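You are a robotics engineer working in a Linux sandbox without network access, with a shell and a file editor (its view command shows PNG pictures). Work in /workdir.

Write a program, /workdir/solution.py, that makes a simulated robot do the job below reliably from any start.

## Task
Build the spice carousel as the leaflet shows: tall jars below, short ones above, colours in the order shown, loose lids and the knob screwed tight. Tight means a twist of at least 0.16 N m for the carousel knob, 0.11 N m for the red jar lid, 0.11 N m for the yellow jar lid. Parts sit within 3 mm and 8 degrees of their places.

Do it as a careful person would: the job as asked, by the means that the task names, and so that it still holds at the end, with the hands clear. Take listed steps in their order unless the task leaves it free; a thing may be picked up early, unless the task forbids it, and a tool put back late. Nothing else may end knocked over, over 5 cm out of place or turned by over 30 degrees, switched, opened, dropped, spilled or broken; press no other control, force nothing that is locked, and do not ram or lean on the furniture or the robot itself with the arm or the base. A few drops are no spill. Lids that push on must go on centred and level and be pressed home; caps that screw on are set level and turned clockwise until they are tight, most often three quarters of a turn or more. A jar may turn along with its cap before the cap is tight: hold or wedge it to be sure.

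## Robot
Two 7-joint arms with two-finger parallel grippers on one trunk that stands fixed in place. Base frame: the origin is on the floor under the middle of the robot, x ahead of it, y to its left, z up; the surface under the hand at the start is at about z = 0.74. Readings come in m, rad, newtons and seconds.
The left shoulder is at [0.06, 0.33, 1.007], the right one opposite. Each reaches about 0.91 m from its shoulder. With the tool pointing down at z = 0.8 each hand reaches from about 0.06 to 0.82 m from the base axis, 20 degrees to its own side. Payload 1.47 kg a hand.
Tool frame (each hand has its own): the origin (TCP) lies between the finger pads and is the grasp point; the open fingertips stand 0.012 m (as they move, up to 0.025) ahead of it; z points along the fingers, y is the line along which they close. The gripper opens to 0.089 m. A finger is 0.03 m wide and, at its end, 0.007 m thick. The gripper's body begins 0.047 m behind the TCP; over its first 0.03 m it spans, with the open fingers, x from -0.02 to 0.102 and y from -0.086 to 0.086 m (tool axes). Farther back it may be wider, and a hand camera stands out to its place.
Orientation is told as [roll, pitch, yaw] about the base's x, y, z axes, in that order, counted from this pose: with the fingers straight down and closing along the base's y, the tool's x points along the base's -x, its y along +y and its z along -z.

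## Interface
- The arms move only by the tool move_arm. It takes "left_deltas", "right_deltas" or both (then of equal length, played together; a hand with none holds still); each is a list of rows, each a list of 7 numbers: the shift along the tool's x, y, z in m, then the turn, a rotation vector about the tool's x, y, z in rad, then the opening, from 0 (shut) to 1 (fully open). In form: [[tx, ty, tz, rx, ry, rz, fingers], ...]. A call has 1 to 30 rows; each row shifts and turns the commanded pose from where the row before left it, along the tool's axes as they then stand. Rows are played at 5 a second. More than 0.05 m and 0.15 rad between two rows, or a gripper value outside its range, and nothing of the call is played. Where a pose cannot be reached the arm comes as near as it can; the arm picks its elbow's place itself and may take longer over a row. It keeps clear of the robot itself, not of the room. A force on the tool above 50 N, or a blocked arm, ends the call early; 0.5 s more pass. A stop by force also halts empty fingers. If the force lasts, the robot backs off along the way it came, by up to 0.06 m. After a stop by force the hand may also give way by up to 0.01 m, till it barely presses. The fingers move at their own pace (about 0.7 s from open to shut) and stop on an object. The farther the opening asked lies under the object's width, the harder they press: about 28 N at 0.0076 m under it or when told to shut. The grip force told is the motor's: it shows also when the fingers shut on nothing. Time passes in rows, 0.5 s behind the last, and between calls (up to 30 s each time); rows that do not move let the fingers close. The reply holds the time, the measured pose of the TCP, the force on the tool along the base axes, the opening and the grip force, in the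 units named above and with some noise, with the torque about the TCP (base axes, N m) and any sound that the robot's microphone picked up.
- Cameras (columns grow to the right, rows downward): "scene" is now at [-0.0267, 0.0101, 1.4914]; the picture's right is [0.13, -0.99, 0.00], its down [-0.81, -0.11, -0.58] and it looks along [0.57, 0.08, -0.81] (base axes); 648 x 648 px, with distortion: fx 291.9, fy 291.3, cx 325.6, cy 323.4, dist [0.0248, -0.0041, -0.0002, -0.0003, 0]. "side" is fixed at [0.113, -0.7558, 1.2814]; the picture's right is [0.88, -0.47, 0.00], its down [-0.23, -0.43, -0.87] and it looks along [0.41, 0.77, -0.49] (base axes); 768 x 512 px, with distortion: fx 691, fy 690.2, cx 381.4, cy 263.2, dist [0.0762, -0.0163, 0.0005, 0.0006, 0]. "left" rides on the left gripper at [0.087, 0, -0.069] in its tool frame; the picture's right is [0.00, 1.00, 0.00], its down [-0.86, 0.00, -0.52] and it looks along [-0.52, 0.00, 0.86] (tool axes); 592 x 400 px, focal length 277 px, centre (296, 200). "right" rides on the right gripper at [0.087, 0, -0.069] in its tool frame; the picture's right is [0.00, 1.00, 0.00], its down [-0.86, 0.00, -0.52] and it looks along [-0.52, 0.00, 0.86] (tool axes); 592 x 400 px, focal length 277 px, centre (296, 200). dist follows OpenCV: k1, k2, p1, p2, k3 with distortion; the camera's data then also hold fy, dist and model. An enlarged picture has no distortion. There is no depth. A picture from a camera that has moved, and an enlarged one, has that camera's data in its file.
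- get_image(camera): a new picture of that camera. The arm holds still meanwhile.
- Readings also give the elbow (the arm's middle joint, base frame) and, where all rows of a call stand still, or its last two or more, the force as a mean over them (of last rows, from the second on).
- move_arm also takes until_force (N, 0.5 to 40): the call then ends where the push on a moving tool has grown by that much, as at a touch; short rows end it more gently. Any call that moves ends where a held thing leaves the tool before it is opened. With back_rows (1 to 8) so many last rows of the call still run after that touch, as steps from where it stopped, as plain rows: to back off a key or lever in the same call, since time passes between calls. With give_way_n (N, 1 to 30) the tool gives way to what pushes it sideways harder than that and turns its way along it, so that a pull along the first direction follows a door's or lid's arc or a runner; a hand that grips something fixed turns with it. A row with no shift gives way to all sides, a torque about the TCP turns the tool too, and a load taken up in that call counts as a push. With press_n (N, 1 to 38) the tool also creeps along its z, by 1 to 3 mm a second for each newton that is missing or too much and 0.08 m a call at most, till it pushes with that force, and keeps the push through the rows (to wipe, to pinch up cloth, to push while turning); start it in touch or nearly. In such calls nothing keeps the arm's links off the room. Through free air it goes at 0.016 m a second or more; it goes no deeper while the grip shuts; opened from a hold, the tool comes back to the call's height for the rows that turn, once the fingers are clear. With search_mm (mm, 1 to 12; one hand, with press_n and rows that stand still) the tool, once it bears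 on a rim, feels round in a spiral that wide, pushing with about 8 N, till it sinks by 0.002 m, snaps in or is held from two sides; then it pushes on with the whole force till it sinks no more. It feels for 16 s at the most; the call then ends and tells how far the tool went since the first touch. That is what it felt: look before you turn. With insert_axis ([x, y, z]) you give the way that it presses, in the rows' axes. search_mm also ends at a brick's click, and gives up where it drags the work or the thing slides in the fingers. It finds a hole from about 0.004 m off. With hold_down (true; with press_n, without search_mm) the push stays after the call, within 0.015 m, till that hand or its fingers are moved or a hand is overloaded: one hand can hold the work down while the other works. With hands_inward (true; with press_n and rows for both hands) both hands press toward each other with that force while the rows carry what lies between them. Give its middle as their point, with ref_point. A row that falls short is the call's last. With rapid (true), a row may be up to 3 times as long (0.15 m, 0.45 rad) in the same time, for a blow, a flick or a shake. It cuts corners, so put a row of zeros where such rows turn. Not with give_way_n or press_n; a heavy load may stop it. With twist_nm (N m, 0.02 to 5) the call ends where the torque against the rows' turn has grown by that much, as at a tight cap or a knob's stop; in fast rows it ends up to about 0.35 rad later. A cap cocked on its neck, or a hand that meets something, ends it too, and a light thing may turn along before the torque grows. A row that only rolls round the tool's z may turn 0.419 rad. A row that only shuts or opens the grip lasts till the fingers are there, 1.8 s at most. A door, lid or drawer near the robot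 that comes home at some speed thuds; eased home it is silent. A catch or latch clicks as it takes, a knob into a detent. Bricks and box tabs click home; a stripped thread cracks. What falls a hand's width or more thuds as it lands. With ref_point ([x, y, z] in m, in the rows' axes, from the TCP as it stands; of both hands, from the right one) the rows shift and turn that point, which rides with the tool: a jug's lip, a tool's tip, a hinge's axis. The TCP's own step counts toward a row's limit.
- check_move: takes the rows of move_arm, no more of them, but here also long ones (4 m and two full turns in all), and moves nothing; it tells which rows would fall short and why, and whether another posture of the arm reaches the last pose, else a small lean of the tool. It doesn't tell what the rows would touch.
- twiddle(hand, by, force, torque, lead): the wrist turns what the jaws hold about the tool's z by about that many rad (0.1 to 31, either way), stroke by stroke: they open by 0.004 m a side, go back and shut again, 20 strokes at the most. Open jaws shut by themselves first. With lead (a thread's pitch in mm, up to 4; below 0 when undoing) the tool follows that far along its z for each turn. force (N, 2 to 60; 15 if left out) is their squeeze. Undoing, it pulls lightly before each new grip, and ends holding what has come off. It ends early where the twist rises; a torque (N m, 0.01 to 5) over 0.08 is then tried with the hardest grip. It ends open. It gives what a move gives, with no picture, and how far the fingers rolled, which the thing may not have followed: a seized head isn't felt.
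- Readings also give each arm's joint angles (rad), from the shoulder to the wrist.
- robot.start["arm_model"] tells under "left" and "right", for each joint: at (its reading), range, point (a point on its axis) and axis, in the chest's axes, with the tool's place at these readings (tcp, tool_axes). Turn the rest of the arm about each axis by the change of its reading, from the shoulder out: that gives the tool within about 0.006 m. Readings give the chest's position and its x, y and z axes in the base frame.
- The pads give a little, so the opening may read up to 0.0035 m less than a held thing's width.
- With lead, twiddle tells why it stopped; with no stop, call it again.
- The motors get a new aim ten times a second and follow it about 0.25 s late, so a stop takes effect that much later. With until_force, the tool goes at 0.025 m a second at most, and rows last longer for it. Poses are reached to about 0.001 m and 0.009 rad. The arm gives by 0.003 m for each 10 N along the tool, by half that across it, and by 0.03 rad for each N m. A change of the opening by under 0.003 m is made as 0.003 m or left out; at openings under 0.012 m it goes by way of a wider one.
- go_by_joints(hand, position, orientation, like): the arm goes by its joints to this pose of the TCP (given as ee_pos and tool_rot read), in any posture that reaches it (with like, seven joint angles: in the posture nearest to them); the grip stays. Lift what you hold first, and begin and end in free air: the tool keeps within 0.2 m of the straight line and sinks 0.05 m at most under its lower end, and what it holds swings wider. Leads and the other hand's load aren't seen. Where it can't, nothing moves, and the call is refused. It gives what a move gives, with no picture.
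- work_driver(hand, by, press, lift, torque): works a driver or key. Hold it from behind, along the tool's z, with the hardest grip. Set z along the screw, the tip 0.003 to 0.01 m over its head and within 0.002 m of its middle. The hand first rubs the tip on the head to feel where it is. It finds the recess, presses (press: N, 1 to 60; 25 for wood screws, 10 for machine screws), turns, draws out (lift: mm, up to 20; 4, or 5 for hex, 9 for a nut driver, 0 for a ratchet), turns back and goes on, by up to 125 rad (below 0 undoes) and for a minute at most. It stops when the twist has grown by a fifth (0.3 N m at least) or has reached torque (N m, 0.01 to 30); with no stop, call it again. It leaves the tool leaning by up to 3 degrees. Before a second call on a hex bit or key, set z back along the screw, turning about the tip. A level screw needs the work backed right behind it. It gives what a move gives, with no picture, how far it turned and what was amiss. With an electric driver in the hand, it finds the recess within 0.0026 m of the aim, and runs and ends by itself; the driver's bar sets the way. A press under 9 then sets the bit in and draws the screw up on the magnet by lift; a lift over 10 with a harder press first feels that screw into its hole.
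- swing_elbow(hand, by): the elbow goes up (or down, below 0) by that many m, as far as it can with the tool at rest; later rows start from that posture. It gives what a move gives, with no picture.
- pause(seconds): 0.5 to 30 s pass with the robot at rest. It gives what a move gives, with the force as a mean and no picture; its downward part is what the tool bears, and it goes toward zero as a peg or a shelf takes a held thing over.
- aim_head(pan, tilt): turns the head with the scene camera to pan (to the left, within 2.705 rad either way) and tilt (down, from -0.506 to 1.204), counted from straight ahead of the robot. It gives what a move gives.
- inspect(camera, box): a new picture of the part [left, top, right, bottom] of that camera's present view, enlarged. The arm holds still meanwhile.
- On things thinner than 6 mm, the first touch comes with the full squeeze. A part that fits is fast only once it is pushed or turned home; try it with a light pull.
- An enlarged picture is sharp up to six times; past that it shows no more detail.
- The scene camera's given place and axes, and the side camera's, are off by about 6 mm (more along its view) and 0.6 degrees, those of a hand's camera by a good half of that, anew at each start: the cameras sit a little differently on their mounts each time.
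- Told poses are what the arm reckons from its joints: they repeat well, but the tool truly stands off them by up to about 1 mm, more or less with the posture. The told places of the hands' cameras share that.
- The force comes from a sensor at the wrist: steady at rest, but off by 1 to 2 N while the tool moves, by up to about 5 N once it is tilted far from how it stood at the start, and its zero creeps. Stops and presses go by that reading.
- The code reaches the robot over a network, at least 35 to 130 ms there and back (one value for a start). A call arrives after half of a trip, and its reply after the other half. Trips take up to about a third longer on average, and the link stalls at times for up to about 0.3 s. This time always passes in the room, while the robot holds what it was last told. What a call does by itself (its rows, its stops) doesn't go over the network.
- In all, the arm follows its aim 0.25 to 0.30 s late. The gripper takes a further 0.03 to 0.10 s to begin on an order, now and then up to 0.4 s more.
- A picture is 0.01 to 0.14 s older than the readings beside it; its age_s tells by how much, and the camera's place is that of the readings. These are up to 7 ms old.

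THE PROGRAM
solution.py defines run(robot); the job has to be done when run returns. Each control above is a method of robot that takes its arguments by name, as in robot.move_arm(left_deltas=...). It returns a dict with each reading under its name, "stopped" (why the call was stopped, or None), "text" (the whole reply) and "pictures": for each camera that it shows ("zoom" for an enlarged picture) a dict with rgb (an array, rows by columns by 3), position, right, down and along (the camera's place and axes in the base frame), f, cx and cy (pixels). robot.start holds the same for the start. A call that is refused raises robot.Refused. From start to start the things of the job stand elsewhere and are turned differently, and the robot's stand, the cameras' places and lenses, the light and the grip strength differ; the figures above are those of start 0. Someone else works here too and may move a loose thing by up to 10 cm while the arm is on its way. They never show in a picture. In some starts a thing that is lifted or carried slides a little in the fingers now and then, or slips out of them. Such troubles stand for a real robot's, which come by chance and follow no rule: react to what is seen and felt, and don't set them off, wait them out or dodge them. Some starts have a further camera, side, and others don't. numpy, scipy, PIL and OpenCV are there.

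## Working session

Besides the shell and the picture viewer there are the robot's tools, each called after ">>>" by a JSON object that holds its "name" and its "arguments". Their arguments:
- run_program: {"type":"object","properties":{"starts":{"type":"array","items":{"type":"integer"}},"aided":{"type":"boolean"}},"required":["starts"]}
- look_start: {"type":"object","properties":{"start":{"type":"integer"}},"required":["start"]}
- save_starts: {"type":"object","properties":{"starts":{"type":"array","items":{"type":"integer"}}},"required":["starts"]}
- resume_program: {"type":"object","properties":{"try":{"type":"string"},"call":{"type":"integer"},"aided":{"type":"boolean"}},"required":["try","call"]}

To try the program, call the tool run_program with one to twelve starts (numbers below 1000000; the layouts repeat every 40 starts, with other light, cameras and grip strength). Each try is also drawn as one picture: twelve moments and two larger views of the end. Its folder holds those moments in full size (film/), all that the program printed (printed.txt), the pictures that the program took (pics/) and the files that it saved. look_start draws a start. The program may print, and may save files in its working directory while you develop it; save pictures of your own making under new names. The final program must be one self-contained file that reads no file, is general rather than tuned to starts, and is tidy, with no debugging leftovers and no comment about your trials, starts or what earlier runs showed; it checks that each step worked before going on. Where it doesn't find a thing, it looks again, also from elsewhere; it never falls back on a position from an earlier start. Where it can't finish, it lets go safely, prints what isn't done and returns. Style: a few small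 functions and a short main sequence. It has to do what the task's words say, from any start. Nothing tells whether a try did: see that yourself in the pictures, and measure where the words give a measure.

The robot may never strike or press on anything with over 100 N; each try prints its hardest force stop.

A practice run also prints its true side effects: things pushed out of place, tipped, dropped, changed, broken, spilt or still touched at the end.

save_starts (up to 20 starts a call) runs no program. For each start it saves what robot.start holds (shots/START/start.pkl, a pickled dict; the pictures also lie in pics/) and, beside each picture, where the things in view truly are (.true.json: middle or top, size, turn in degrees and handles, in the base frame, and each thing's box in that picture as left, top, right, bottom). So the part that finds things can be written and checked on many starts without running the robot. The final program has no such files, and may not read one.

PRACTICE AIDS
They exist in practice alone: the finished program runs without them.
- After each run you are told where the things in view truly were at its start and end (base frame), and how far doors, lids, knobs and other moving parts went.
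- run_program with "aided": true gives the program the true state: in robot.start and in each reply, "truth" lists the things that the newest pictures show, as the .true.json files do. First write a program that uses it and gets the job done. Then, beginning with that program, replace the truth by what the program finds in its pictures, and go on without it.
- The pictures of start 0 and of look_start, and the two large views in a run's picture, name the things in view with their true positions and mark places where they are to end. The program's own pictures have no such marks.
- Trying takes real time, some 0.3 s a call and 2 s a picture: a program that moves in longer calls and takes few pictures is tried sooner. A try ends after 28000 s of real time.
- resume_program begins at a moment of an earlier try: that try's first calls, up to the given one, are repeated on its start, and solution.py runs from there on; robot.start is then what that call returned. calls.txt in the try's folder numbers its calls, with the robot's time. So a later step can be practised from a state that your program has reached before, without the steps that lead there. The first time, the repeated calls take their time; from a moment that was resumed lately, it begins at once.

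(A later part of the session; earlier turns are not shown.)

```bash
cd /workdir/dev; cat p4.py
```

```text
# ---------------------------------------------------------------- the job

ROD_TOP = 0.171
HEIGHTS = {"ring": 0.018, "lower tray": 0.026, "sleeve": 0.056, "upper tray": 0.126, "knob": 0.156}  # on the foot
THREADS = {"lid": (0.003, 0.003), "knob": (0.00125, 0.0075)}       # pitch, and depth from set on to seated
LEAST_TURN = {"lid": 6.15, "knob": 33.0}                           # what comes tight sooner isn't seated
TIGHT = 0.2
TRIES = 4


def sits_at(thing, place):
    return np.linalg.norm(thing.p - place) < 0.005 and thing.tilt < 0.15


def install(bench, thing, seat, fall=0.0):
    """Brings a part to its seat in the carousel, lets go, and checks that it sits there."""
    def place():
        return seat.ghost(thing).p - fall * UP, seat.base.R if thing.is_jar else thing.R

    if not sits_at(thing, place()[0]):
        release(bench, arm := bring(bench, thing, seat))
        views = [arm.look()]
        if thing.is_jar:
            check_carousel(bench, views)
        thing.place(*place())
        if thing.is_jar and not shows_jar(bench, thing, views, 0.72):
            raise Trouble(f"the {thing} isn't in its pocket")
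        if abs(refit(bench, thing, views)) > 0.005 or not sits_at(thing, place()[0]):
            raise Trouble(f"the {thing} doesn't sit in its place")
    thing.place(*place())
    bench.loose.remove(thing)
    bench.built.append(thing)


def thread_on(bench, part, height):
    """Puts a part on the rod. The ring slides down the last bit, since the rod leaves the hand no room there."""
    fall = 0.019 * (part.kind == "ring")
    seat = Seat(bench.foot, (height + fall) * UP, ROD_TOP - height - fall, holds=1 if part.kind == "ring" else 2)
    install(bench, part, seat, fall)


def make_room(bench):
    """Moves away the low parts that the carousel would hem in as it grows."""
    bulk = np.vstack([Shape.circle(bench.foot.p, 0.082, z)[0][::2] for z in np.arange(0.03, 0.19, 0.012)])
    for thing in [t for t in bench.loose if not t.kind.endswith(("tray", "tall")) and bench.tried[t] < 2]:
        near = bench.obstacles(fixed=[thing], points=[bulk])
        if not any(stances(arm, hold, thing, hold.width + 0.016, near) for hold in HOLDS[thing.kind] for arm in bench.arms):
            bench.tried[thing] += 1
            set_aside(bench, thing)


def pocket(tray, jar):
    return Seat(tray, POCKET_CIRCLE * level(COLOURS.index(jar.colour) * np.pi / 3) + 0.005 * UP, slack=0.0025)


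def ways_round(bench, tray, angle):
    """Ways to swing a jar, and with it the tray, by this angle."""
    near, around, found = bench.obstacles(), bench.obstacles(without=[tray, *tray.riders]), []
    for jar, arm in product(tray.riders, bench.arms):
        for hold in HOLDS[jar.kind][:4]:
            key = arm, hold, jar, round(3 * bearing(jar.p - tray.p))
            for start in stances(arm, hold, jar, hold.width + 0.009, near):
                poses = [swung(start.pose, tray.p, angle * t) for t in (1, 0.5)]
                cost, blockers = around.judge(arm, poses, hold.width)
                cost += start.cost + arm.strain(raised(poses[0], 0.05)) + 0.2 * arm.is_parked + 2 * bench.tried[key]
                found += [(cost, key, start.pose)] * int(cost < np.inf and not blockers + start.blockers)
    return sorted(found, key=lambda way: way[0])


def turn_tray(bench, tray, angle, within):
    """Turns a tray on the rod by swinging one of its jars round."""
    goal = bearing(tray.R[:, 0]) + angle
    for _ in range(9):
        rest = wrap(goal - bearing(tray.R[:, 0]))
        if abs(rest) < within:
            return
        steps = [rest / np.ceil(abs(rest) / most) for most in (1.35, 0.6)]
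        step, options = next(((s, options) for s in steps if (options := ways_round(bench, tray, s))), (0, []))
        if not options:
            break
        _, bench.plan, pose = options[0]
        arm, hold, jar, _ = bench.plan
        log("turn", round(step, 3), "by", jar, arm.name, HOLDS[jar.kind].index(hold))  #D
        check_carousel(bench, [hover(bench, arm, pose)], jar)
        path = [swung(pose, tray.p, step * t) for t in (0, 0.5, 1)]
        insist(arm.reaches([*path, raised(path[2], 0.05)]))
        straddle(arm, jar, hold.like(jar, pose), hold.width + 0.008)
        arm.grip(hold.width)
        arm.play(arc(arm.pose, tray.p, step + 0.015 * np.sign(step)))
        tray.place(tray.p, rot(step * UP) @ tray.R)
        release(bench, arm)
        check_carousel(bench, [arm.look()])
    raise Trouble("the tray doesn't turn as it should")


def turn_to_face(tray, point, thing):
    """The turn that brings a point of the tray round towards a thing, as far as it stays in easy reach."""
    front = bearing([0.06, 0.2 * np.sign(thing.p[1]), 0] - tray.p)
    return wrap(front + np.clip(wrap(bearing(thing.p - tray.p) - front), -0.4, 0.4) - bearing(point - tray.p))


def add_jar(bench, tray, jars):
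    """Stands the handiest of the jars in its pocket. The tray is turned so that no jar is carried over another."""
    def seated(jar):
        return sits_at(jar, pocket(tray, jar).ghost(jar).p)

    def turn(jar):
        return turn_to_face(tray, pocket(tray, jar).ghost(jar).p, jar)

    def cost(jar):
        easiest = min([way.cost for way in ways(bench, jar, pocket(tray, jar))], default=np.inf)
        return -1 if seated(jar) else easiest + 2 * (abs(turn(jar)) > 0.75)

    for stray in [t for t in bench.loose if t.is_jar and not t.is_down and not seated(t)]:
        set_aside(bench, stray)
    waiting = [jar for jar in jars if jar in bench.loose]
    if not tray.riders and not any(map(seated, waiting)):     # any pocket will do for the first
        sixths = round(turn(min(waiting, key=lambda jar: jar.tilt)) / (np.pi / 3))
        tray.place(tray.p, tray.R @ rot(sixths * np.pi / 3 * UP))
    costs = {jar: cost(jar) for jar in waiting}
    jar = min(waiting, key=costs.get)
    log("costs", *(f"{j.colour} {c:.2f}" for j, c in costs.items()))  #D
    if costs[jar] > 1.5 and tray.riders:
        jar = min(waiting, key=lambda jar: abs(turn(jar)))
        turn_tray(bench, tray, turn(jar), 0.4)
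    install(bench, jar, pocket(tray, jar))
    tray.riders.append(jar)
    bench.placed.add(jar)


def put_back(bench):
    while bench.lost:
        add_jar(bench, bench.top, bench.lost)


def check_jars(bench):
    """Looks whether all jars still stand in the top tray, and puts back those that don't."""
    count_jars(bench)
    if bench.lost:
        resurvey(bench)
        put_back(bench)


def set_lid(bench, tray, jar, lid):
    """Sets a lid level on its jar."""
    seat = Seat(jar, (jar.shape.height - 0.009) * UP, holds=4)
    if lid.is_down:
        turn_tray(bench, tray, turn_to_face(tray, jar.p, lid), 0.4)
    release(bench, arm := bring(bench, lid, seat))
    lid.place(seat.ghost(lid).p, jar.R)
    view, others = arm.look(), [t for t in bench.built if t is not jar]
    shares = [fit([t.moved(t.p, t.R)], [view], BUILT_IN, others)[0] for t in (lid, jar)]
    log("   lid on?", np.round(np.array(shares) / bench.typical, 2))  #D
    if shares[0] < max(0.45 * bench.typical, shares[1]):
        raise Trouble(f"the lid doesn't sit on the {jar}")
    jar.kind = jar.kind.split()[-1]
    bench.loose.remove(lid)


def stroke_start(arm, thing, start, width):
    """Takes the open fingers round a lid or knob to where a stroke starts, as deep as it has gone by now."""
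    pitch, depth = THREADS[thing.kind]
    arm.opening, pose = width + 0.005, raised(start, -np.clip(thing.turned / (2 * np.pi) * pitch, 0, depth))
    arm.play([arm.pose] + arc(arm.pose, thing.p, wrap(heading_of(pose[1]) - heading_of(arm.pose[1])), step=0.14))
    arm.settle_at(pose, 0.0007)
    arm.opening = 0.0


def stroke(arm, thing, angle, step, width, **options):
    """Turns a lid or knob clockwise by an angle and lets go. Returns whether the twist stopped it, and that twist."""
    heading, lead = heading_of(arm.pose[1]), THREADS[thing.kind][0] / (2 * np.pi)
    stopped = arm.play([arm.pose] + arc(arm.pose, thing.p, -angle, -angle * lead, step), expect_stop=True, **options)
    arm.check_grip(width)
    thing.turned += wrap(heading - heading_of(arm.pose[1]))
    twist = arm.twist(thing.p)
    arm.fingers(width + 0.005)
    log("   stroke", round(thing.turned, 2), round(angle, 2), stopped, round(twist - arm.twist(thing.p), 3), arm["ft_force"], round(arm.pose[0][2], 4)) if stopped or abs(angle) < 0.26 or abs(twist - arm.twist(thing.p)) > 0.06 else 0  #D
    return stopped, twist - arm.twist(thing.p)


def screw(arm, thing, start, sweep, width):
    """Turns a lid or knob till it is tight: in whole strokes while it runs freely, then in short and slow ones."""
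    pitch, depth = THREADS[thing.kind]
    lead, firm, snug = pitch / (2 * np.pi), 0, False
    while firm < 2:
        if thing.turned * lead > depth + 0.004:
            thing.turned = 0.0
            raise Trouble(f"the {thing} doesn't come tight")
        stroke_start(arm, thing, start, width)
        angle, step, limit = (0.25, 0.03, 0.26) if snug else (sweep, 0.11, 0.14)
        stopped, twist = stroke(arm, thing, angle, step, width, twist_nm=limit)
        firm = (firm + (stopped or twist > TIGHT)) * snug
        snug = stopped or twist > 0.08
    log("tight after", round(thing.turned, 2))  #D
    if thing.turned < LEAST_TURN[thing.kind]:
        while thing.turned > -1:
            stroke_start(arm, thing, swung(start, thing.p, -sweep), width)
            stroke(arm, thing, -sweep, 0.08, width)
        thing.turned = 0.0
        raise Trouble(f"the {thing} stuck before it was seated")


def gather_crew(bench, tray, jar, lid):
    """Chooses how the two hands will work on a jar's lid, clears their room and turns the jar to them."""
    for _ in range(5):
        obstacles = bench.obstacles(without=[tray, *tray.riders])
        if not (options := crews(bench.arms, tray, jar, lid_on(jar, lid), obstacles, bench.tried)):
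            break
        crew = options[0]
        log("crew", round(crew.cost, 2), crew.turner.name, "turn", round(crew.turn, 2), "hold", HOLDS["lid"].index(crew.hold), "sweep", round(crew.sweep, 2), *crew.blockers)  #D
        if not crew.blockers:
            turn_tray(bench, tray, crew.turn, 0.06)
            return crew
        set_aside(bench, crew.blockers[0], None, [hand_skin(backed_off(crew.steady, d), OPEN) for d in (0, 0.05, 0.1)])
    raise Trouble(f"no way for two hands to work on the {jar}")


def lid_on(jar, lid):
    """The lid, placed level as it is set on the jar."""
    lid.place(jar.at(jar.shape.height - 0.0095), np.eye(3))
    return lid


def steady(bench, crew, jar):
    """Takes hold of a jar from the side, as it stands in its pocket."""
    jar.place(jar.middle - jar.shape.height / 2 * UP, np.eye(3))
    grip = min(STEADYING[jar.kind], key=lambda g: np.linalg.norm(g.R[:, 2] - crew.steady[1][2]))
    arm, pose = crew.holder, grip.like(jar, crew.steady)
    arm.opening = 0.06
    bench.approach(arm, backed_off(pose, 0.11))
    insist(arm.reaches([pose]))
    arm.settle_at(backed_off(pose, 0.05), 0.001)
    seen, across = jar.moved(jar.p, jar.R), pose[1][:, 1]
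    share = fit([seen], [arm.look()], BUILT_IN, [t for t in bench.things if t is not jar])[0]
    log("   steady sees", round(share / bench.typical, 2), (seen.p - jar.p) * 1000, seen.R[:2, 2])  #D
    if share < 0.45 * bench.typical:
        raise Trouble(f"the {jar} isn't where it should be")
    pose = shifted(pose, (seen.middle - jar.middle) @ across * across)
    arm.opening = 0.053
    arm.settle_at(backed_off(pose, 0.03), 0.0007)
    if arm.touch(pose):
        raise Trouble(f"the hand met something on its way to the {jar}")
    arm.settle_at(pose, 0.0007)
    if jar.kind == "short":                                   # only on the pocket's rim do the fingers clear the lid
        arm.fingers(0.046)
        if not arm.play(line(pose, raised(pose, -0.022), split=22), expect_stop=True, until_force=4):
            raise Trouble(f"the hand doesn't find the rim round the {jar}")
        arm.go(raised(arm.pose, 0.0012))                      # lets the tray come level again
        log("   rim", bool(arm.readings["stopped"]), round((arm.pose[0][2] - pose[0][2]) * 1000, 1), arm["ft_force"], arm.gap)  #D
    arm.grip(0.042)
    log("   steadied", arm.gap, arm["ft_force"], arm.pose[0])  #D


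def screw_lid(bench, tray, jar, lid):
    """Screws a jar's lid tight, while the other hand holds the jar."""
    crew = gather_crew(bench, tray, jar, lid)
    turner, holder, bench.plan = crew.turner, crew.holder, crew.key
    bench.park(turner)
    try:
        steady(bench, crew, jar)
        turner.opening = OPEN
        bench.approach(turner, bench.clear_above(turner, raised(crew.start, 0.04)))
        check_carousel(bench, [turner.look()], jar)
        start = crew.hold.like(lid_on(jar, lid), crew.start)
        insist(turner.reaches([start, swung(start, lid.p, -crew.sweep)]))
        straddle(turner, lid, start, 0.048)
        screw(turner, lid, start, crew.sweep, 0.043)
    finally:
        if not turner.is_parked:
            release(bench, turner)
            bench.park(turner)
        if np.linalg.norm(holder.pose[0] - jar.middle) < 0.08:
            holder.fingers(0.05)
            holder.go(backed_off(holder.pose, 0.11))
    check_carousel(bench, [holder.look()], jar)
    bench.park(holder)


def align(bench, lower, upper):
    """Turns the upper tray till each colour stands over its own."""
    for _ in range(5):
        bench.plan = arm = min(bench.arms, key=lambda arm: arm.is_parked + 2 * bench.tried[arm])
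        view = face_carousel(bench, arm, 1.3, 0.16, 0.2)
        for tray in (lower, upper):
            refit(bench, tray, [view])
        offset = wrap(bearing(lower.R[:, 0]) - bearing(upper.R[:, 0]))
        log("offset", round(offset, 3))  #D
        if abs(offset) < 0.025:
            return
        turn_tray(bench, upper, offset, 0.02)
    raise Trouble("the trays don't stay in line")


def set_knob(bench, knob):
    """Sets the knob on the rod and starts its thread."""
    arm = bring(bench, knob, Seat(bench.foot, (HEIGHTS["knob"] + 0.0075) * UP, 0.0075, holds=3))
    arm.play(arc(arm.pose, bench.foot.p, -0.3))
    release(bench, arm)
    bench.loose.remove(knob)
    bench.built.append(knob)


def screw_knob(bench, knob):
    """Screws the knob tight, in strokes as long as the arm allows."""
    obstacles, options = bench.obstacles(without=[knob]), []
    for key in product(bench.arms, HOLDS["knob"][:3]):
        arm, hold = key
        poses = [hold.tool(knob, spin) for spin in SPINS]
        costs = [obstacles.judge(arm, [raised(pose, h) for h in (0, -0.008)], 0.04)[0] + arm.strain(raised(pose, 0.04))
                 for pose in poses]
        cost, k, sweep = best_stroke(np.array(costs) / 8, (3, 6, 9, 11)[:max(4 - int(bench.tried[key]), 1)])
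        options.append((cost + 0.02 * (arm.is_parked + bench.tried[key]), key, poses[k], sweep))
    cost, bench.plan, start, sweep = min(options, key=lambda option: option[0])
    if cost == np.inf:
        raise Trouble("no way to turn the knob")
    arm, hold = bench.plan
    log("knob", arm.name, HOLDS["knob"].index(hold), sweep)  #D
    check_carousel(bench, [hover(bench, arm, start, 0.04)])
    knob.place(knob.p, np.eye(3))
    start = hold.like(knob, start)
    insist(arm.reaches([swung(start, knob.p, -sweep * t) for t in (0, 0.3, 0.6, 1, 0.6, 0.3, 0)]))
    straddle(arm, knob, start, hold.width + 0.01)
    screw(arm, knob, start, sweep, hold.width)
    release(bench, arm)


def let_go(bench):
    """Puts back what a hand still holds, and takes both hands out of the way."""
    for arm in sorted(bench.arms, key=lambda arm: arm.load is not None):
        if arm.load and arm.gap > arm.hold.width - 0.005:
            arm.go(bench.clear_above(arm, arm.pose))
            bench.travel(arm, raised(arm.origin, 0.03))
            arm.touch(arm.origin)
        if arm.load or not arm.is_parked:
            release(bench, arm)
        bench.park(arm)


def withdraw(bench):
    """Leaves the work with the hands clear."""
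    for _ in range(TRIES):
        with suppress(Trouble, Replan):
            return let_go(bench)


def attempt(bench, step, *parts):
    """Does a step. If something goes wrong, it clears the hands, looks over the table and starts afresh."""
    troubles, upset = 0, False
    for _ in range(6 * TRIES):
        try:
            if upset or any(arm.load for arm in bench.arms):
                let_go(bench)
            if upset:
                resurvey(bench)
            upset, bench.plan = False, None
            put_back(bench)
            step(bench, *parts)
            return True
        except Replan:
            log("Replan")  #D
            bench.tried[bench.plan] += 1
        except Trouble as trouble:
            print(f"Trouble: {trouble}")
            bench.tried[bench.plan] += 0.4
            troubles, upset, bench.plan = troubles + 1, True, None
            if troubles == TRIES:
                break
    return False


def kit():
    """The loose parts that the leaflet lists."""
    return ([Thing(kind, "wood") for kind in ("knob", "tray", "tray")] + [Thing("ring", "white"), Thing("sleeve", "white")]
            + [Thing("lid", colour) for colour in ("yellow", "red", "red")]
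            + [Thing("open tall" if colour in ("red", "yellow") else "tall", colour) for colour in COLOURS]
            + [Thing("open short" if colour == "red" else "short", colour) for colour in COLOURS])


def leaflet_steps(bench):
    """The steps in the leaflet's order: each a name, a function and its parts."""
    def parts(name):
        return sorted((t for t in bench.loose if name in str(t)), key=lambda t: -t.p[1])

    def lid_steps(name, tray, lid):
        jar, = parts(name)
        return [(f"{jar.colour} lid of the {name.split()[-1]} jar", step, tray, jar, lid) for step in (set_lid, screw_lid)]

    lower_tray, upper_tray = parts("tray")
    return [("glide ring", thread_on, *parts("ring"), HEIGHTS["ring"]),
            ("lower tray", make_room),
            ("lower tray", thread_on, lower_tray, HEIGHTS["lower tray"]),
            *[("tall jars", add_jar, lower_tray, parts("tall"))] * 6,
            *lid_steps("yellow open tall", lower_tray, *parts("yellow lid")),
            *lid_steps("red open tall", lower_tray, parts("red lid")[0]),
            ("tall jars", check_jars),
            ("sleeve", thread_on, *parts("sleeve"), HEIGHTS["sleeve"]),
            ("upper tray", thread_on, upper_tray, HEIGHTS["upper tray"]),
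            *[("short jars", add_jar, upper_tray, parts("short"))] * 6,
            *lid_steps("red open short", upper_tray, parts("red lid")[1]),
            ("short jars", check_jars),
            ("colours over each other", align, lower_tray, upper_tray),
            ("knob", set_knob, *parts("knob")),
            ("knob", screw_knob, *parts("knob")),
            ("last check of the colours", align, lower_tray, upper_tray)]


def run(robot):
    bench = Bench(robot, Thing("foot", "wood"), kit())
    try:
        survey(bench)
    except Trouble as trouble:
        return print(f"Not done: nothing is built, since {trouble}")
    steps = leaflet_steps(bench)
    while steps and attempt(bench, *steps[0][1:]):
        steps.pop(0)
    withdraw(bench)
    if steps:
        print("Not done:", ", ".join(dict.fromkeys(name for name, *_ in steps)))
```

```bash
cd /workdir; tail -45 runs/069_start183/log.txt | cut -c1-170; echo; ls runs/069_start183; cat dev/x_drop.py
```

```text
[350/70]    refit yellow open tall jar 0.98 [ 1.7 -1.5] 0.1 [0.6758 0.0515 0.7756] [-0.058 -0.004] 1.477
== 6 tall jars call 350 clock 544.6 real 587
[350/70] costs red 2.45 black inf white 2.51
[350/70] turn 0.993 by yellow open tall jar left 2
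[355/71]    refit wood tray 1.0 [ 0.1 -0.1] -0.9 [0.7217 0.0194 0.772 ] [-0.048 -0.02 ] 1.474
[355/71]    refit yellow open tall jar 1.06 [ 0.4 -0.2] 0.2 [0.6748 0.0529 0.7754] [-0.045 -0.024] 1.474
[367/72]    refit wood tray 0.99 [-0.4  0.4] -0.5 [0.7213 0.0198 0.772 ] [-0.018 -0.048] 2.49
[367/72] take red open tall jar [0.6793 0.3846 0.787 ] left hold 0 head -0.26 -1.18 cost 0.01 0.09
[381/73] DROP red open tall jar r 0.242 h 0.125
   ! 383 left ['heard: thud']
Trouble: dropped on purpose
[388/73] resurvey
[412/85]    refit wood tray 0.87 [-0.5 -0. ] 0.1 [0.7208 0.0198 0.772 ] [-0.004 -0.05 ] 2.483
[423/87]    refit wood tray 0.75 [-0.2  1.1] -2.1 [0.7206 0.0209 0.772 ] [-0.003 -0.054] 2.486
[423/87]    shows? green tall jar 0.75 green
[423/87]    shows? yellow open tall jar 0.8 None
[423/87]    confirm wood knob 0.09 [-1.   7.9  8.4] 0.98 white
[423/87]    confirm white sleeve 0.67 [-0.2941 -0.1458 -0.0001] 0.0 white
[423/87]    confirm red open tall jar 0.16 [-3.8  1.2  1.3] 0.057 white
[449/99]    confirm wood knob 0.09 [2.3 9.6 7. ] 0.989 white
[449/99]    confirm red open tall jar 0.13 [-3.1  1.4  2.2] 0.056 white
[477/111]    confirm wood knob 0.09 [-0.7  8.3  7.7] 0.993 white
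[477/111]    confirm red open tall jar 0.13 [-2.8  1.8  1.8] 0.066 white
Trouble: can't find the wood knob, the red open tall jar
[485/111] resurvey
[509/123]    refit wood tray 0.82 [ 0.2 -0.7] 0.4 [0.7208 0.0202 0.772 ] [-0.003 -0.052] 2.483
[520/125]    refit wood tray 0.88 [-0.2 -0.2] -0.9 [0.7205 0.02   0.772 ] [-0.002 -0.055] 2.484
[520/125]    confirm wood knob 0.09 [-0.9  9.8 10.2] 0.975 white
[520/125]    confirm red open tall jar 0.17 [-3.9  1.   1.9] 0.054 white
[546/137]    confirm wood knob 0.09 [0.7 9.6 8.2] 1.007 white
[546/137]    confirm red open tall jar 0.13 [-3.   1.4  1.6] 0.045 white
[574/149]    confirm wood knob 0.09 [1.  9.  6.8] 1.036 white
[574/149]    confirm red open tall jar 0.13 [-3.   1.5  1.3] 0.053 white
Trouble: can't find the wood knob, the red open tall jar
[582/149] resurvey
[606/161]    refit wood tray 0.84 [-0.3  0.1] 0.2 [0.7202 0.0201 0.772 ] [-0.002 -0.047] 2.483
[617/163]    refit wood tray 0.92 [ 0.3 -0.2] -0.4 [0.7206 0.0199 0.772 ] [-0.003 -0.052] 2.484
[617/163]    confirm wood knob 0.09 [1.6 9.5 9.4] 0.982 white
[617/163]    confirm red open tall jar 0.17 [-4.2  0.7  1.6] 0.048 white
[643/175]    confirm wood knob 0.08 [ 0.8 10.   8.3] 0.961 white
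[643/175]    confirm red open tall jar 0.13 [-3.3  1.1  2.1] 0.051 white
[671/187]    confirm wood knob 0.09 [0.4 9.4 8.6] 0.982 white
[671/187]    confirm red open tall jar 0.13 [-3.   1.2  1.8] 0.06 white
Trouble: can't find the wood knob, the red open tall jar
FAILED 6 tall jars troubles 6 resurveys 5

calls.txt
film
film.png
joints.txt
log.txt
pics
pics.pkl
printed.txt
solution.py
state0.pkl
state1.pkl
state2.pkl
state3.pkl
state4.pkl
state5.pkl
state6.pkl
state99.pkl
if FORCE_TRAY: HOLDS["tray"] = HOLDS["tray"][1:]
RNG = np.random.default_rng()
_travel = Bench.travel
DROPS = Counter()
def travel(self, arm, end, within=0.002):
    near = np.linalg.norm((end[0] - self.foot.p)[:2]) < 0.12
    if arm.load and arm.load.kind != "tray" and near and np.linalg.norm((end[0] - arm.pose[0])[:2]) > 0.03 and not DROPS[arm.load] and arm.load.is_jar and RNG.random() < P_DROP:
        DROPS[arm.load] += 1
        stops = self.route(arm, arm.pose, end)
        path = through([arm.pose, stops[0], *stops])
        arm.play(path[:int(len(path) * RNG.uniform(0.4, 0.95)) + 1])
        held = arm.hold.carried(arm.load, arm.pose)
        log("DROP", arm.load, "r", round(float(np.linalg.norm((held.p - self.foot.p)[:2])), 3), "h", round(float(held.skin[:, 2].min() - MAT), 3))
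        arm.fingers(arm.gap + 0.008); arm.fingers(0.0)
        raise Trouble("dropped on purpose")
    return _travel(self, arm, end, within)
Bench.travel = travel
```

```bash
cd /workdir/dev; cat p3.py
```

```text
# ---------------------------------------------------------------- the bench

SURVEY = ((0.50, 0.30, -2.2, 0.2), (0.56, 0.36, -1.3, 0.55), (0.60, 0.17, -0.2, 0.55),
          (0.44, 0.17, 0.0, 0.55), (0.45, 0.42, 0.1, 0.55), (0.60, 0.38, 1.0, 0.55))   # x, y, heading, tilt
BUILT_IN = np.array([0.004, 0.004, 0.001, 0.02, 0.02, 1e-5])
IN_HAND = np.array([0.004, 0.004, 0.004, 1e-5, 1e-5, 1e-5])


def insist(possible):
    """Gives up a plan that the arm can't follow."""
    if not possible:
        raise Replan


class Bench:
    """What stands where on the table, and the two arms that work there."""

    def __init__(self, robot, foot, parts):
        readings = dict(robot.start)
        self.arms = [Arm(robot, readings, name) for name in ("left", "right")]
        self.foot, self.loose, self.built, self.placed = foot, list(parts), [foot], set()
        self.typical = self.leaflet = self.clutter = self.area = None
        self.plan, self.tried = None, Counter()

    @property
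    def things(self):
        return self.built + self.loose

    @property
    def top(self):
        """The highest tray on the rod, or the foot before there is one."""
        return [t for t in self.built if t.kind in ("foot", "tray")][-1]

    @property
    def lost(self):
        """The jars that have left their pockets."""
        return [t for t in self.loose if t in self.placed]

    @property
    def grounds(self):
        """The heights at which a fallen thing may rest: on the mat, on the foot or the top tray, on its jars."""
        return [MAT, self.top.p[2] + 0.014] + [jar.at(jar.shape.height)[2] for jar in self.top.riders[:1]]

    def rules_out(self, guess):
        """Whether nothing can be there: behind the leaflet, or in the air beside the carousel."""
        behind = guess.middle[0] > self.leaflet[0, 0] and guess.middle[1] < self.leaflet[:, 1].max()
        return behind or not guess.is_down and np.linalg.norm((guess.middle - self.foot.p)[:2]) > 0.09

    def obstacles(self, fixed=(), without=(), points=()):
        fixed = [t for t in (*self.built, *fixed) if t not in without]
        return Obstacles(np.vstack([self.leaflet, self.clutter, *points] + [t.skin for t in fixed]),
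                         [t for t in self.loose if t not in (*fixed, *without)])

    def partner(self, arm):
        return self.arms[arm.side > 0]

    def route(self, arm, start, end):
        """Poses from over start to over end that pass above everything. A load rises no sooner than it must."""
        obstacles = self.obstacles(without=[arm.load], points=[self.partner(arm).skin])
        poses, floor = [start, *arm.flight(start, end)], min(start[0][2], end[0][2])
        if arm.load:
            poses = [raised(pose, floor - pose[0][2]) for pose in poses]
        legs = [[a, *line(a, b, split=3)] for a, b in zip(poses, poses[1:])]

        def climb(legs, top=floor):
            for leg in legs:
                while not obstacles.passable([at_least(pose, top) for pose in leg], max(arm.opening, arm.gap), arm):
                    insist((top := top + 0.012) < 1.16)
                yield top

        tops = np.minimum([*climb(legs)], [*climb(legs[::-1])][::-1])
        return [at_least(pose, tops[max(k - 2, 0):k + 2].max()) for k, pose in enumerate(poses)]

    def travel(self, arm, end, within=0.002):
        """Goes to a pose by rows."""
        stops = self.route(arm, arm.pose, end)
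        arm.play(through([arm.pose, stops[0], *stops]))
        if stops[-1][0][2] > end[0][2]:
            arm.settle_at(stops[-1], 0.005)
        arm.settle_at(end, within)

    def gate(self, arm, pose):
        """A pose like this one that can be swung to or from: high, well within reach and clear of the other arm."""
        if not self.partner(arm).is_parked:
            pose = shifted(pose, np.array([0, arm.side * max(0.25 - arm.side * pose[0][1], 0), 0]))
        out = (pose[0] - arm.shoulder) * [1, 1, 0]
        pose = shifted(pose, unit(out) * min(0.55 - np.linalg.norm(out), 0))
        lowest = min(hand_skin(pose, OPEN)[:, 2].min(), arm.wrist(pose)[2] - 0.05)
        return raised(pose, max(max(t.at(t.shape.height)[2] for t in self.built) + 0.065 - lowest, 0))

    def approach(self, arm, end, within=0.002):
        """Brings the empty hand to a pose, with the arm in its plain posture."""
        if np.linalg.norm((gate := self.gate(arm, arm.pose))[0] - arm.pose[0]) > 0.005:
            self.travel(arm, gate, 0.02)
        if not arm.swing_to(gate := self.gate(arm, end)) and arm.swing_to(arm.rest):
            arm.swing_to(gate)
        if not np.allclose(arm.pose[0], end[0], atol=within) or arm.gap < arm.opening - 0.003:
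            insist(end is arm.rest or arm.reaches([*self.route(arm, arm.pose, end), end]))
            self.travel(arm, end, within)

    def clear_above(self, arm, pose):
        """The lowest pose over this one at which the hand is clear of everything."""
        obstacles = self.obstacles(without=[arm.load], points=[self.partner(arm).skin])
        while not obstacles.passable([pose], arm.gap if arm.load else OPEN, arm) and pose[0][2] < 1.1:
            pose = raised(pose, 0.01)
        return pose

    def park(self, arm):
        if not arm.is_parked:
            self.approach(arm, arm.rest, 0.01)


# ---------------------------------------------------------------- looking

def sweep(bench, shift):
    """Takes pictures of the whole table with both hands."""
    views = []
    for (x, y, heading, tilt), arm in product(SURVEY, bench.arms):
        arm.opening = OPEN
        pose = np.array([x + shift, 0.04 + y * arm.side + shift, 1.05]), attitude(heading * arm.side, tilt)
        arm.play(arm.flight(arm.pose, pose))
        views.append(arm.look())
    return views


def survey(bench):
    """Calibrates the hand cameras and finds all parts."""
    views, cameras = [arm.look() for arm in bench.arms], [arm.camera for arm in bench.arms]
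    large = [t for t in bench.things if t.kind in ("foot", "tray")]
    for shift in (0.0, 0.04, -0.04):
        views += sweep(bench, shift)
        bench.typical = calibrate(views, cameras)
        if not (missing := search(large, views, [], bench.typical)):
            bench.leaflet = leaflet_points(views, bench.foot)
            small = [t for t in bench.loose if t not in large]
            if not (missing := search(small, views, large, bench.typical, bench.rules_out)):
                break
    else:
        raise Trouble("can't find the " + ", the ".join(map(str, missing)))
    standing = [t for t in bench.things if t.tilt < 0.01]
    fit(standing, views, STANDING, bench.things, (0.002, 0.001), cameras)
    bench.area = cv2.convexHull(np.float32([t.p[:2] for t in standing]))
    edge = max(bench.foot.p[1] + 0.49, *(t.skin[:, 1].max() + 0.004 for t in bench.loose))
    bench.clutter = np.mgrid[0.3:0.9:0.012, 0:0.25:0.012, 0:1].reshape(3, -1).T + [0, edge, MAT + 0.04]


def resurvey(bench):
    """Looks for all loose things afresh."""
    views, missing = [], None
    log("resurvey")  #D
    for shift in (0.0, 0.04, -0.04):
        for arm in bench.arms:
            bench.park(arm)
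        views += sweep(bench, shift)
        if missing is None:
            find_carousel(bench, views)
            views += count_jars(bench)
            missing = bench.loose
        missing = [t for t in missing if not confirm(bench, t, views)]
        for ground in bench.grounds:
            known = [t for t in bench.things if t not in missing]
            if not (missing := search(missing, views, known, bench.typical, bench.rules_out, ground)):
                return
    raise Trouble("can't find the " + ", the ".join(map(str, missing)))


def find_carousel(bench, views):
    """Measures the carousel, and searches round its place if it isn't there."""
    try:
        check_carousel(bench, views)
    except Trouble:
        shifts = ((guess.p - bench.top.p) * [1, 1, 0] for guess in EdgeStack(views).guesses([bench.top], 20))
        shift = next((s for s in shifts if np.linalg.norm(s) < 0.12), 0)
        log("   carousel moved", shift)  #D
        for part in bench.built:
            if not part.is_jar:
                part.place(part.p + shift, part.R)
        check_carousel(bench, views)


def face_carousel(bench, arm, tilt, back, height):
    """A picture of the carousel, taken with the hand so far before it and so high over the mat."""
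    heading = bearing(bench.foot.p - arm.shoulder)
    return hover(bench, arm, (bench.foot.p - back * level(heading), attitude(heading, tilt)), height)


def shows_jar(bench, jar, views, least):
    """Whether the pictures show this jar where it should be. An empty pocket has much the same outline."""
    others = [t for t in bench.things if t is not jar]
    share = fit([seen := jar.moved(jar.p, jar.R)], views, BUILT_IN, others)[0]
    if share < 0.8 * bench.typical or colour_of(seen, views, others) not in (jar.colour, None): log("   shows?", jar, round(share / bench.typical, 2), colour_of(seen, views, others))  #D
    return share > (least if colour_of(seen, views, others) in (jar.colour, None) else 0.9) * bench.typical


def count_jars(bench):
    """Looks at the top tray from two sides, and returns the pictures. Jars that have left it count as loose again."""
    if not (jars := bench.top.riders):
        return []
    views = [face_carousel(bench, arm, 0.9, 0.095, jars[0].at(jars[0].shape.height)[2] - MAT + 0.09) for arm in bench.arms]
    check_carousel(bench, views)
    for jar in [jar for jar in jars if not shows_jar(bench, jar, views, 0.45)]:
        jars.remove(jar)
        bench.built.remove(jar)
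        bench.loose.append(jar)
    return views


def confirm(bench, thing, views):
    """Refits a loose thing where it is thought to be. Tells whether it is there."""
    others = [t for t in bench.things if t is not thing]
    found = thing.moved(np.r_[thing.p[:2], MAT], rot(bearing(thing.R[:, 0]) * UP))
    share = fit([found], views, STANDING, others)[0] if thing.tilt < 0.03 and thing.p[2] < MAT + 0.004 else 0
    if share < 0.75 * bench.typical:
        share, found = locate(thing, views, others, 0.8 * bench.typical)
    if share < 0.7 * bench.typical or np.linalg.norm(found.middle - thing.middle) > 0.002: log("   confirm", thing, round(share / bench.typical, 2), (found.middle - thing.middle) * 1000, round(found.tilt, 3), colour_of(found, views, others))  #D
    look_alikes = thing.is_jar or thing.kind == "lid"
    if share < 0.6 * bench.typical or look_alikes and colour_of(found, views, others) not in (thing.colour, None):
        return False
    thing.place(found.p, found.R)
    return True


def strayed(bench, view):
    """Whether a standing thing that should be near and in plain view is gone from its place."""
    for thing in (t for t in bench.loose if t.tilt < 0.01 and np.linalg.norm(t.p - view.p) < 0.27):
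        others = [t for t in bench.things if t is not thing]
        if view.shows(thing.skin).all() and len(thing.outline(view.p, others)[0]) > 0.8 * len(thing.outline(view.p)[0]):
            share = fit([thing.moved(thing.p, thing.R)], [view], STANDING, others, (0.004, 0.0015))[0] / bench.typical
            if share < 0.55: log("   strayed?", thing, round(share, 2), round(np.linalg.norm(thing.p - view.p), 2))  #D
            if share < 0.3:
                return True
    return False


def refit(bench, part, views, held=None):
    """Measures where a part of the carousel is, and returns how much higher it seems than it should be."""
    before, R, fits = part.p, part.R, []
    others = [t for t in (*bench.things, held) if t and t not in [arm.load for arm in bench.arms]]
    for turn in (0, -0.17, 0.17, -0.35, 0.35, 0.52)[:6 if part.kind == "tray" else 1]:
        part.place(before, R @ rot(turn * UP))
        share = fit([part], views, STANDING if part is bench.foot else BUILT_IN, others)[0]
        fits.append((share - 0.05 * bool(turn), part.p, part.R))
        if share > 0.8 * bench.typical:
            break
    share, *pose = max(fits, key=lambda f: f[0])
    part.place(*pose)
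    higher, ray = part.p[2] - before[2], np.mean([unit(part.at(0.04) - view.p) for view in views], 0)
    shift = -higher * ray * 6 * ray[2] / (6 * ray[2] ** 2 + 1)       # a picture tells least along its line of sight
    part.place(np.r_[(part.p + shift)[:2], before[2]], part.R)
    log("   refit", part, round(share / bench.typical, 2), ((part.p - before)[:2] * 1000).round(1), round(higher * 1000, 1), part.p, part.R[:2, 2].round(3), round(bearing(part.R[:, 0]), 3))  #D
    if share < 0.45 * bench.typical:
        raise Trouble(f"the {part} isn't where it should be")
    return higher


def check_carousel(bench, views, jar=None, held=None):
    """Measures the top tray with its jars, or the foot before there is one, and then the one jar."""
    refit(bench, bench.top, views, held)
    for part in bench.built:
        if not part.is_jar:
            part.place(part.p + (bench.top.at(0.02) - part.at(0.02)) * [1, 1, 0], part.R)
    if jar and jar.is_jar:
        refit(bench, jar, views, held)


def slide_in_hand(bench, arm, view):
    """Measures how far the held thing lies from where it was gripped."""
    if arm.gap < arm.hold.width - 0.005:
        raise Trouble(f"the {arm.load} has slipped out of the hand")
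    expected, was_down = arm.hold.carried(arm.load, arm.pose), arm.pose[1] @ -arm.origin[1][2]
    starts = [(0, -UP)] + [(sag, down) for sag in (0.005, 0.01, 0.015) for down in (-UP, was_down)]
    fits = [(fit([held := expected.moved(expected.p + sag * down, expected.R)], [view], IN_HAND)[0] - 6 * sag, held.p)
            for sag, down in starts]
    share, place = max(fits, key=lambda f: f[0])
    log("   in hand", round(share / bench.typical, 2), ((place - expected.p) * 1000).round(1), arm.gap)  #D
    if share < 0.35 * bench.typical:
        raise Trouble(f"the {arm.load} has turned in the hand")
    return place - expected.p


# ---------------------------------------------------------------- choosing how

def ways(bench, thing, seat):
    """Ways to take a thing and set it on a seat, best first. Those that were tried in vain count as worse."""
    ghost, found = seat.ghost(thing), []
    rise = seat.entry + (0.085 if thing.is_jar else 0.025)
    here, there = bench.obstacles(fixed=[thing]), bench.obstacles(without=[thing])
    for (rank, hold), arm in product(enumerate(HOLDS[thing.kind][:seat.holds]), bench.arms):
        key = arm, hold, *np.rint(np.r_[thing.p, ghost.p] / 0.03)
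        if bench.tried[key] < 1 and (takes := stances(arm, hold, thing, hold.width + 0.013, here)):
            extra = (1.0 if thing.kind == "tray" else 0.04) * rank + bench.tried[key]
            extra += 0.3 * np.linalg.norm(thing.p - arm.shoulder) + 0.05 * arm.is_parked
            for take, put in product(takes, stances(arm, hold, ghost, hold.width + 0.006, there, rise=rise)):
                twist = 0.05 * abs(arm.roll(take.pose) - arm.roll(put.pose))
                found.append(Way(take.cost + put.cost + extra + twist, key, arm, hold, take, put))
    return sorted(found, key=lambda way: way.cost)


def free_spots(bench, thing, keep_clear):
    """Places on the mat for a thing to wait, the roomiest and handiest first."""
    others = np.vstack([t.skin[::3] for t in bench.things if t is not thing] + [bench.leaflet[::19], *keep_clear])
    others, radius, scored, spots = others[others[:, 2] < MAT + 0.1, :2], thing.shape.r.max(), [], []
    for spot in np.mgrid[0.36:0.86:0.02, -0.4:0.5:0.02].reshape(2, -1).T:
        free = np.linalg.norm(others - spot, axis=1).min() - radius
        on_mat = cv2.pointPolygonTest(bench.area, tuple(spot), True) > radius - 0.01
        if free > 0.015 and on_mat and np.linalg.norm(spot - bench.foot.p[:2]) > 0.125 + radius:
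            scored.append((min(free, 0.05) - 0.08 * np.linalg.norm(spot - [0.5, 0.3 * thing.p[1]]), spot))
    for _, spot in sorted(scored, key=lambda s: -s[0]):
        if all(np.linalg.norm(spot - s) > 0.05 for s in spots) and np.linalg.norm(spot - thing.p[:2]) > 0.03:
            spots.append(spot)
    return spots[:12]


def leads_on(bench, thing, ghost, seat):
    """Whether a thing that waited as ghost could go on from there to its seat, or at least be stood up."""
    bench.loose[bench.loose.index(thing)] = ghost
    upright = Seat(ghost.moved(np.r_[ghost.middle[:2], MAT]))
    options = ways(bench, ghost, seat) or ghost.tilt > 0.5 and ways(bench, ghost, upright)
    bench.loose[bench.loose.index(ghost)] = thing
    return bool(options)


def set_aside(bench, thing, seat=None, keep_clear=(), depth=0):
    """Moves a thing, or what hems it in, to a free spot, from which it can go on to seat if that is given."""
    poses = [resting(thing, 0, 0)]
    if thing.tilt > 0.5:
        poses += [resting(thing, 1.47 if thing.kind == "knob" else 1.57, yaw) for yaw in (np.pi, 2.4, -2.4, 1.6, -1.6)]
    for crowded, pose, spot in product((False, True), poses, free_spots(bench, thing, keep_clear)):
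        stop = Seat(pose.moved(pose.p + np.r_[spot - pose.middle[:2], 0], pose.R))
        if any(stop.base.holds(t.skin, 0.01).any() for t in bench.things if t is not thing):
            continue
        options = [w for w in ways(bench, thing, stop)
                   if not w.put.blockers and (crowded and depth < 2 or not w.take.blockers)]
        if options and (seat is None or leads_on(bench, thing, stop.base, seat)):
            way = options[0]
            log("set aside", thing, thing.middle, "->", stop.base.middle, round(stop.base.tilt, 1), *way.take.blockers)  #D
            if way.take.blockers:
                return set_aside(bench, way.take.blockers[0], None, [hand_skin(way.take.pose, OPEN), *keep_clear], depth + 1)
            return carry(bench, thing, stop, way)
    raise Trouble(f"no way to move the {thing}")


def prepare(bench, thing, seat):
    """Makes a way from the thing to its seat, setting it or other things aside where need be."""
    for _ in range(8):
        if thing.is_jar and thing.tilt > 0.01 or not (options := ways(bench, thing, seat)):
            set_aside(bench, thing, seat)
        elif blockers := options[0].take.blockers + options[0].put.blockers:
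            set_aside(bench, blockers[0], None, [hand_skin(s.pose, OPEN) for s in (options[0].take, options[0].put)])
        else:
            return options[0]
    raise Trouble(f"no way to bring the {thing}")


# ---------------------------------------------------------------- handling

def hover(bench, arm, pose, height=0.05):
    """Brings the open hand over a pose, with the other one out of the way, and takes a picture."""
    bench.park(bench.partner(arm))
    arm.opening = OPEN
    bench.approach(arm, bench.clear_above(arm, raised(pose, height)))
    return arm.look()


def straddle(arm, thing, pose, opening):
    """Comes straight down round a thing."""
    arm.opening = min(opening, OPEN)
    arm.settle_at((np.r_[pose[0][:2], arm.pose[0][2]], pose[1]), 0.001)
    if arm.touch(pose) and arm.pose[0][2] > pose[0][2] + 0.003:
        raise Trouble(f"the hand met something on its way down to the {thing}")
    arm.settle_at(pose)


def lookout(bench, arm, seat, pose):
    """The pose over a seat from which the hand sees it past what it holds."""
    aside = 0.045 * level(bearing(pose[0] - arm.shoulder) + arm.side * 2.0)
    return bench.clear_above(arm, shifted(raised(pose, seat.entry), aside * (seat.base in bench.built)))


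def can_carry(bench, thing, seat, way, stops=()):
    """Whether the arm, as it stands over the thing, can take it by these stops all the way to its seat."""
    arm, stops = copy(way.arm), [way.arm.pose, *stops]
    arm.load, arm.hold, arm.opening = thing, way.hold, way.hold.width
    for end in (lookout(bench, arm, seat, way.put.pose), raised(way.put.pose, seat.entry)):
        stops += [*bench.route(arm, stops[-1], end), end]
    return arm.reaches(stops[1:] + [way.put.pose])


def draw_out(bench, arm, thing):
    """Slides a gripped thing out from under the edge of the trays."""
    nearest = min((thing.skin - bench.foot.p) * [1, 1, 0], key=np.linalg.norm)
    if thing.is_down and bench.top is not bench.foot and (under := 0.093 - np.linalg.norm(nearest)) > 0:
        arm.go(shifted(arm.pose, under * unit(nearest) + 0.001 * UP))


def take(bench, thing, seat, way):
    """Takes the thing up after a close look, from three sides if it doesn't stand upright or was missed before."""
    arm, hold, bench.plan = way.arm, way.hold, way.key
    log("take", thing, thing.middle, arm.name, "hold", HOLDS[thing.kind].index(hold), "head", round(heading_of(way.take.pose[1]), 2), round(heading_of(way.put.pose[1]), 2), "cost", round(way.take.cost, 2), round(way.put.cost, 2))  #D
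    heading, plain = bearing(thing.p - arm.shoulder), thing.tilt < 0.01 and not thing.was_missed
    sides = [(thing.middle + 0.1 * level(heading + side), attitude(heading, 0.55)) for side in (-2.2, 2.2) if not plain]
    views = [hover(bench, arm, pose, 0.1) for pose in sides if arm.slack(raised(pose, 0.1)) > 0.01]
    views.append(hover(bench, arm, way.take.pose))
    if not confirm(bench, thing, views) or plain and (thing.tilt > 0.01 or strayed(bench, views[-1])):
        bench.tried[way.key] += 0.4
        bench.plan, thing.was_missed = None, True
        resurvey(bench)
        raise Replan
    spins = hold.spin(thing, way.take.pose) + np.array([0, -0.13, 0.13])
    obstacles = bench.obstacles(fixed=[thing])
    found = [s for s in stances(arm, hold, thing, hold.width + 0.011, obstacles, spins) if not s.blockers]
    insist(found and can_carry(bench, thing, seat, way, [found[0].pose]))
    straddle(arm, thing, found[0].pose, hold.width + 0.012)
    arm.grip(hold.width)
    p, R = arm.origin = arm.pose
    arm.load, arm.hold = thing, Hold((thing.p - p) @ R * [1, 0, 1] + hold.p * [0, 1, 0], R.T @ thing.R, hold.width)
    draw_out(bench, arm, thing)
    arm.go(bench.clear_above(arm, raised(arm.pose, 0.03)))
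    insist(can_carry(bench, thing, seat, way))


def lower(bench, arm, seat, planned):
    """Leads the held thing down on to its seat after a close look, and leaves the fingers shut."""
    thing, gripped = arm.load, arm.hold
    for missed in range(4):
        bench.travel(arm, lookout(bench, arm, seat, arm.hold.like(seat.ghost(thing), planned)))
        view, arm.hold = arm.look(), gripped
        slide = slide_in_hand(bench, arm, view)
        sideways = (missed % 2 or thing.tilt > 0.5) and np.linalg.norm(slide[:2]) > 0.0015
        sag = max(-slide[2], 0) * (missed % 2 or slide[2] < -0.003)
        arm.hold = Hold(gripped.p + np.r_[slide[:2] * sideways, -sag] @ arm.pose[1], gripped.R, gripped.width)
        if seat.base in bench.built and seat.base is not bench.foot:
            check_carousel(bench, [view], seat.base, arm.hold.carried(thing, arm.pose))
        pose = arm.hold.like(seat.ghost(thing), planned)
        bench.travel(arm, raised(pose, seat.entry), 0.0004)
        for force in (7, 12, 12):
            arm.touch(raised(pose, -0.0015 - sag), force)
            log("   lowered", bool(arm.readings["stopped"]), (arm.pose[0] - pose[0]) * 1000, arm["ft_force"])  #D
            short = arm.pose[0][2] - pose[0][2]
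            if short > seat.depth - 0.003 and seat.base is bench.foot and arm.feel_for_hole():
                pose = np.r_[arm.pose[0][:2], pose[0][2]], pose[1]
            elif thing.is_jar or not 0.003 < short < seat.depth - 0.003:
                break
        lowest = arm.pose
        if short < seat.slack:
            return
        if arm.touch(raised(pose, seat.entry + 0.01), 10):        # it has caught already
            return arm.go(lowest)
    raise Trouble(f"the {thing} doesn't go on to its seat")


def release(bench, arm):
    """Opens the fingers a little and lifts the hand clear."""
    if arm.load:
        left = arm.hold.carried(arm.load, arm.pose)
        arm.load.place(left.p, left.R)
    arm.load = None
    arm.fingers(arm.opening or arm.gap + 0.007)
    arm.go(bench.clear_above(arm, raised(arm.pose, 0.05)))
    arm.fingers(OPEN)


def carry(bench, thing, seat, way):
    """Takes the thing to a free spot."""
    take(bench, thing, seat, way)
    lower(bench, way.arm, seat, way.put.pose)
    release(bench, way.arm)
    if not confirm(bench, thing, [way.arm.look()]):
        raise Trouble(f"the {thing} didn't stay where it was put")


def bring(bench, thing, seat):
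    """Takes the thing and sets it on its seat. Returns the arm, which still holds it."""
    bench.plan = (way := prepare(bench, thing, seat)).key
    if seat.base is bench.foot:                               # what the hand will hold hides the rod
        check_carousel(bench, [hover(bench, way.arm, way.put.pose, seat.entry + 0.02)])
    take(bench, thing, seat, way)
    lower(bench, way.arm, seat, way.put.pose)
    return way.arm
```

```bash
cd /workdir; head -60 runs/069_start183/log.txt | cut -c1-150 | grep -v refit; cat dev/v.py | head -30
```

```text
== 0 glide ring call 26 clock 28.6 real 190
Trouble: the wood foot isn't where it should be
[36/14] resurvey
[60/26]    carousel moved [-0.0806 -0.0374  0.    ]
[60/26] set aside black short jar [0.6007 0.0889 0.773 ] -> [ 0.72  -0.14   0.773] 0.0
[60/26] take black short jar [0.6007 0.0889 0.773 ] right hold 0 head 0.52 0.26 cost 0.0 0.0
[77/28]    in hand 0.91 [-0.1  0.4 -1.2] 0.0428
[82/28]    lowered False [-0.0278 -0.6855 -0.0994] [-1.4 -2.   2.7]
[92/30] take white ring [0.6586 0.1063 0.75  ] left hold 0 head -1.05 -1.05 cost 0.02 0.54
[108/32]    in hand 1.02 [ 0.2 -0.4 -1.6] 0.0388
[111/32]    lowered True [  0.6   0.3 131.2] [ 0.6  1.2 -2.8]
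[112/32]    felt 79.60000000000001  angles: [-0.583, -0.691, -0.082, 2.471, 0.101, 0.988, -0.401]
right_elbow: [-0.0651, -0.2531, 1.266]
left joints allow a turn about the tool's z of: [2.793, -4.538]
chest position: [-0.0, 0.0001, 1.0072]
chest axes: [[1.0, 0.0, 0.0], [0.0, 1.0, 0.0], [0.0, 0.0, 1.0]]
head pan, tilt: [-0.024, 0.833]
[113/32]    lowered False [-0.1 -0.3 -1.6] [ 0.1  1.3 -1.1]
== 1 lower tray call 117 clock 194.9 real 257
== 2 lower tray call 117 clock 194.9 real 259
[122/34] take wood tray [0.807 0.274 0.761] left hold 0 head -0.84 -1.05 cost 0.17 0.46
[139/36]    in hand 1.09 [-0.3 -0.  -0.2] 0.0249
[144/36]    lowered False [ 0.2815 -0.431  -0.0001] [0.6 1.  0.4]
== 3 tall jars call 148 clock 239.0 real 280
[148/37] costs blue 0.23 green 0.25 yellow 2.21 red 3.09 black 2.19 white 2.45
[148/37] take blue tall jar [0.7166 0.4779 0.788 ] left hold 0 head -0.0 -0.64 cost 0.0 0.01
[164/39]    in hand 1.14 [-0.2 -0.3 -0.1] 0.042
[167/39]    lowered False [ 0.259   0.2933 -0.4556] [ 0.8  0.3 -0.3]
== 4 tall jars call 171 clock 272.4 real 310
[171/40] costs green 0.29 yellow 2.25 red 3.00 black 2.45 white 2.42
[171/40] take green tall jar [0.7661 0.41   0.788 ] left hold 0 head -0.26 -0.9 cost 0.01 0.05
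[190/42]    in hand 1.08 [ 0.3 -0.2  0.3] 0.042
[195/42]    lowered False [ 0.5315 -0.0399 -0.0434] [0.2 0.5 0.5]
== 5 tall jars call 199 clock 312.8 real 346
[199/43] costs yellow inf red 3.25 black 2.45 white 2.41
[199/43] turn 0.77 by blue tall jar left 0
[215/45] turn 0.76 by green tall jar left 0
[232/47] take yellow open tall jar [0.5796 0.4077 0.787 ] left hold 0 head -0.0 -0.93 cost 0.0 0.08
[248/48] DROP yellow open tall jar r 0.124 h 0.076
Trouble: dropped on purpose
[255/48] resurvey
import sys,glob,cv2,numpy as np,os
ims=[];run=None
for a in sys.argv[1:]:
    if '_' in a: run=a; fs=[f for f in sorted(glob.glob(f'/workdir/runs/{run}/pics/*.png'),key=lambda f:int(os.path.basename(f).split('_')[0])) if not os.path.basename(f).startswith('000')]; continue
    im=cv2.resize(cv2.imread(fs[int(a)]),(414,280),interpolation=cv2.INTER_AREA); cv2.putText(im,f'{run} {a}',(3,14),0,.45,(255,255,255)); ims.append(im)
while len(ims)%3: ims.append(ims[0]*0)
cv2.imwrite('/workdir/a.png',np.vstack([np.hstack(ims[i:i+3]) for i in range(0,len(ims),3)]))
```

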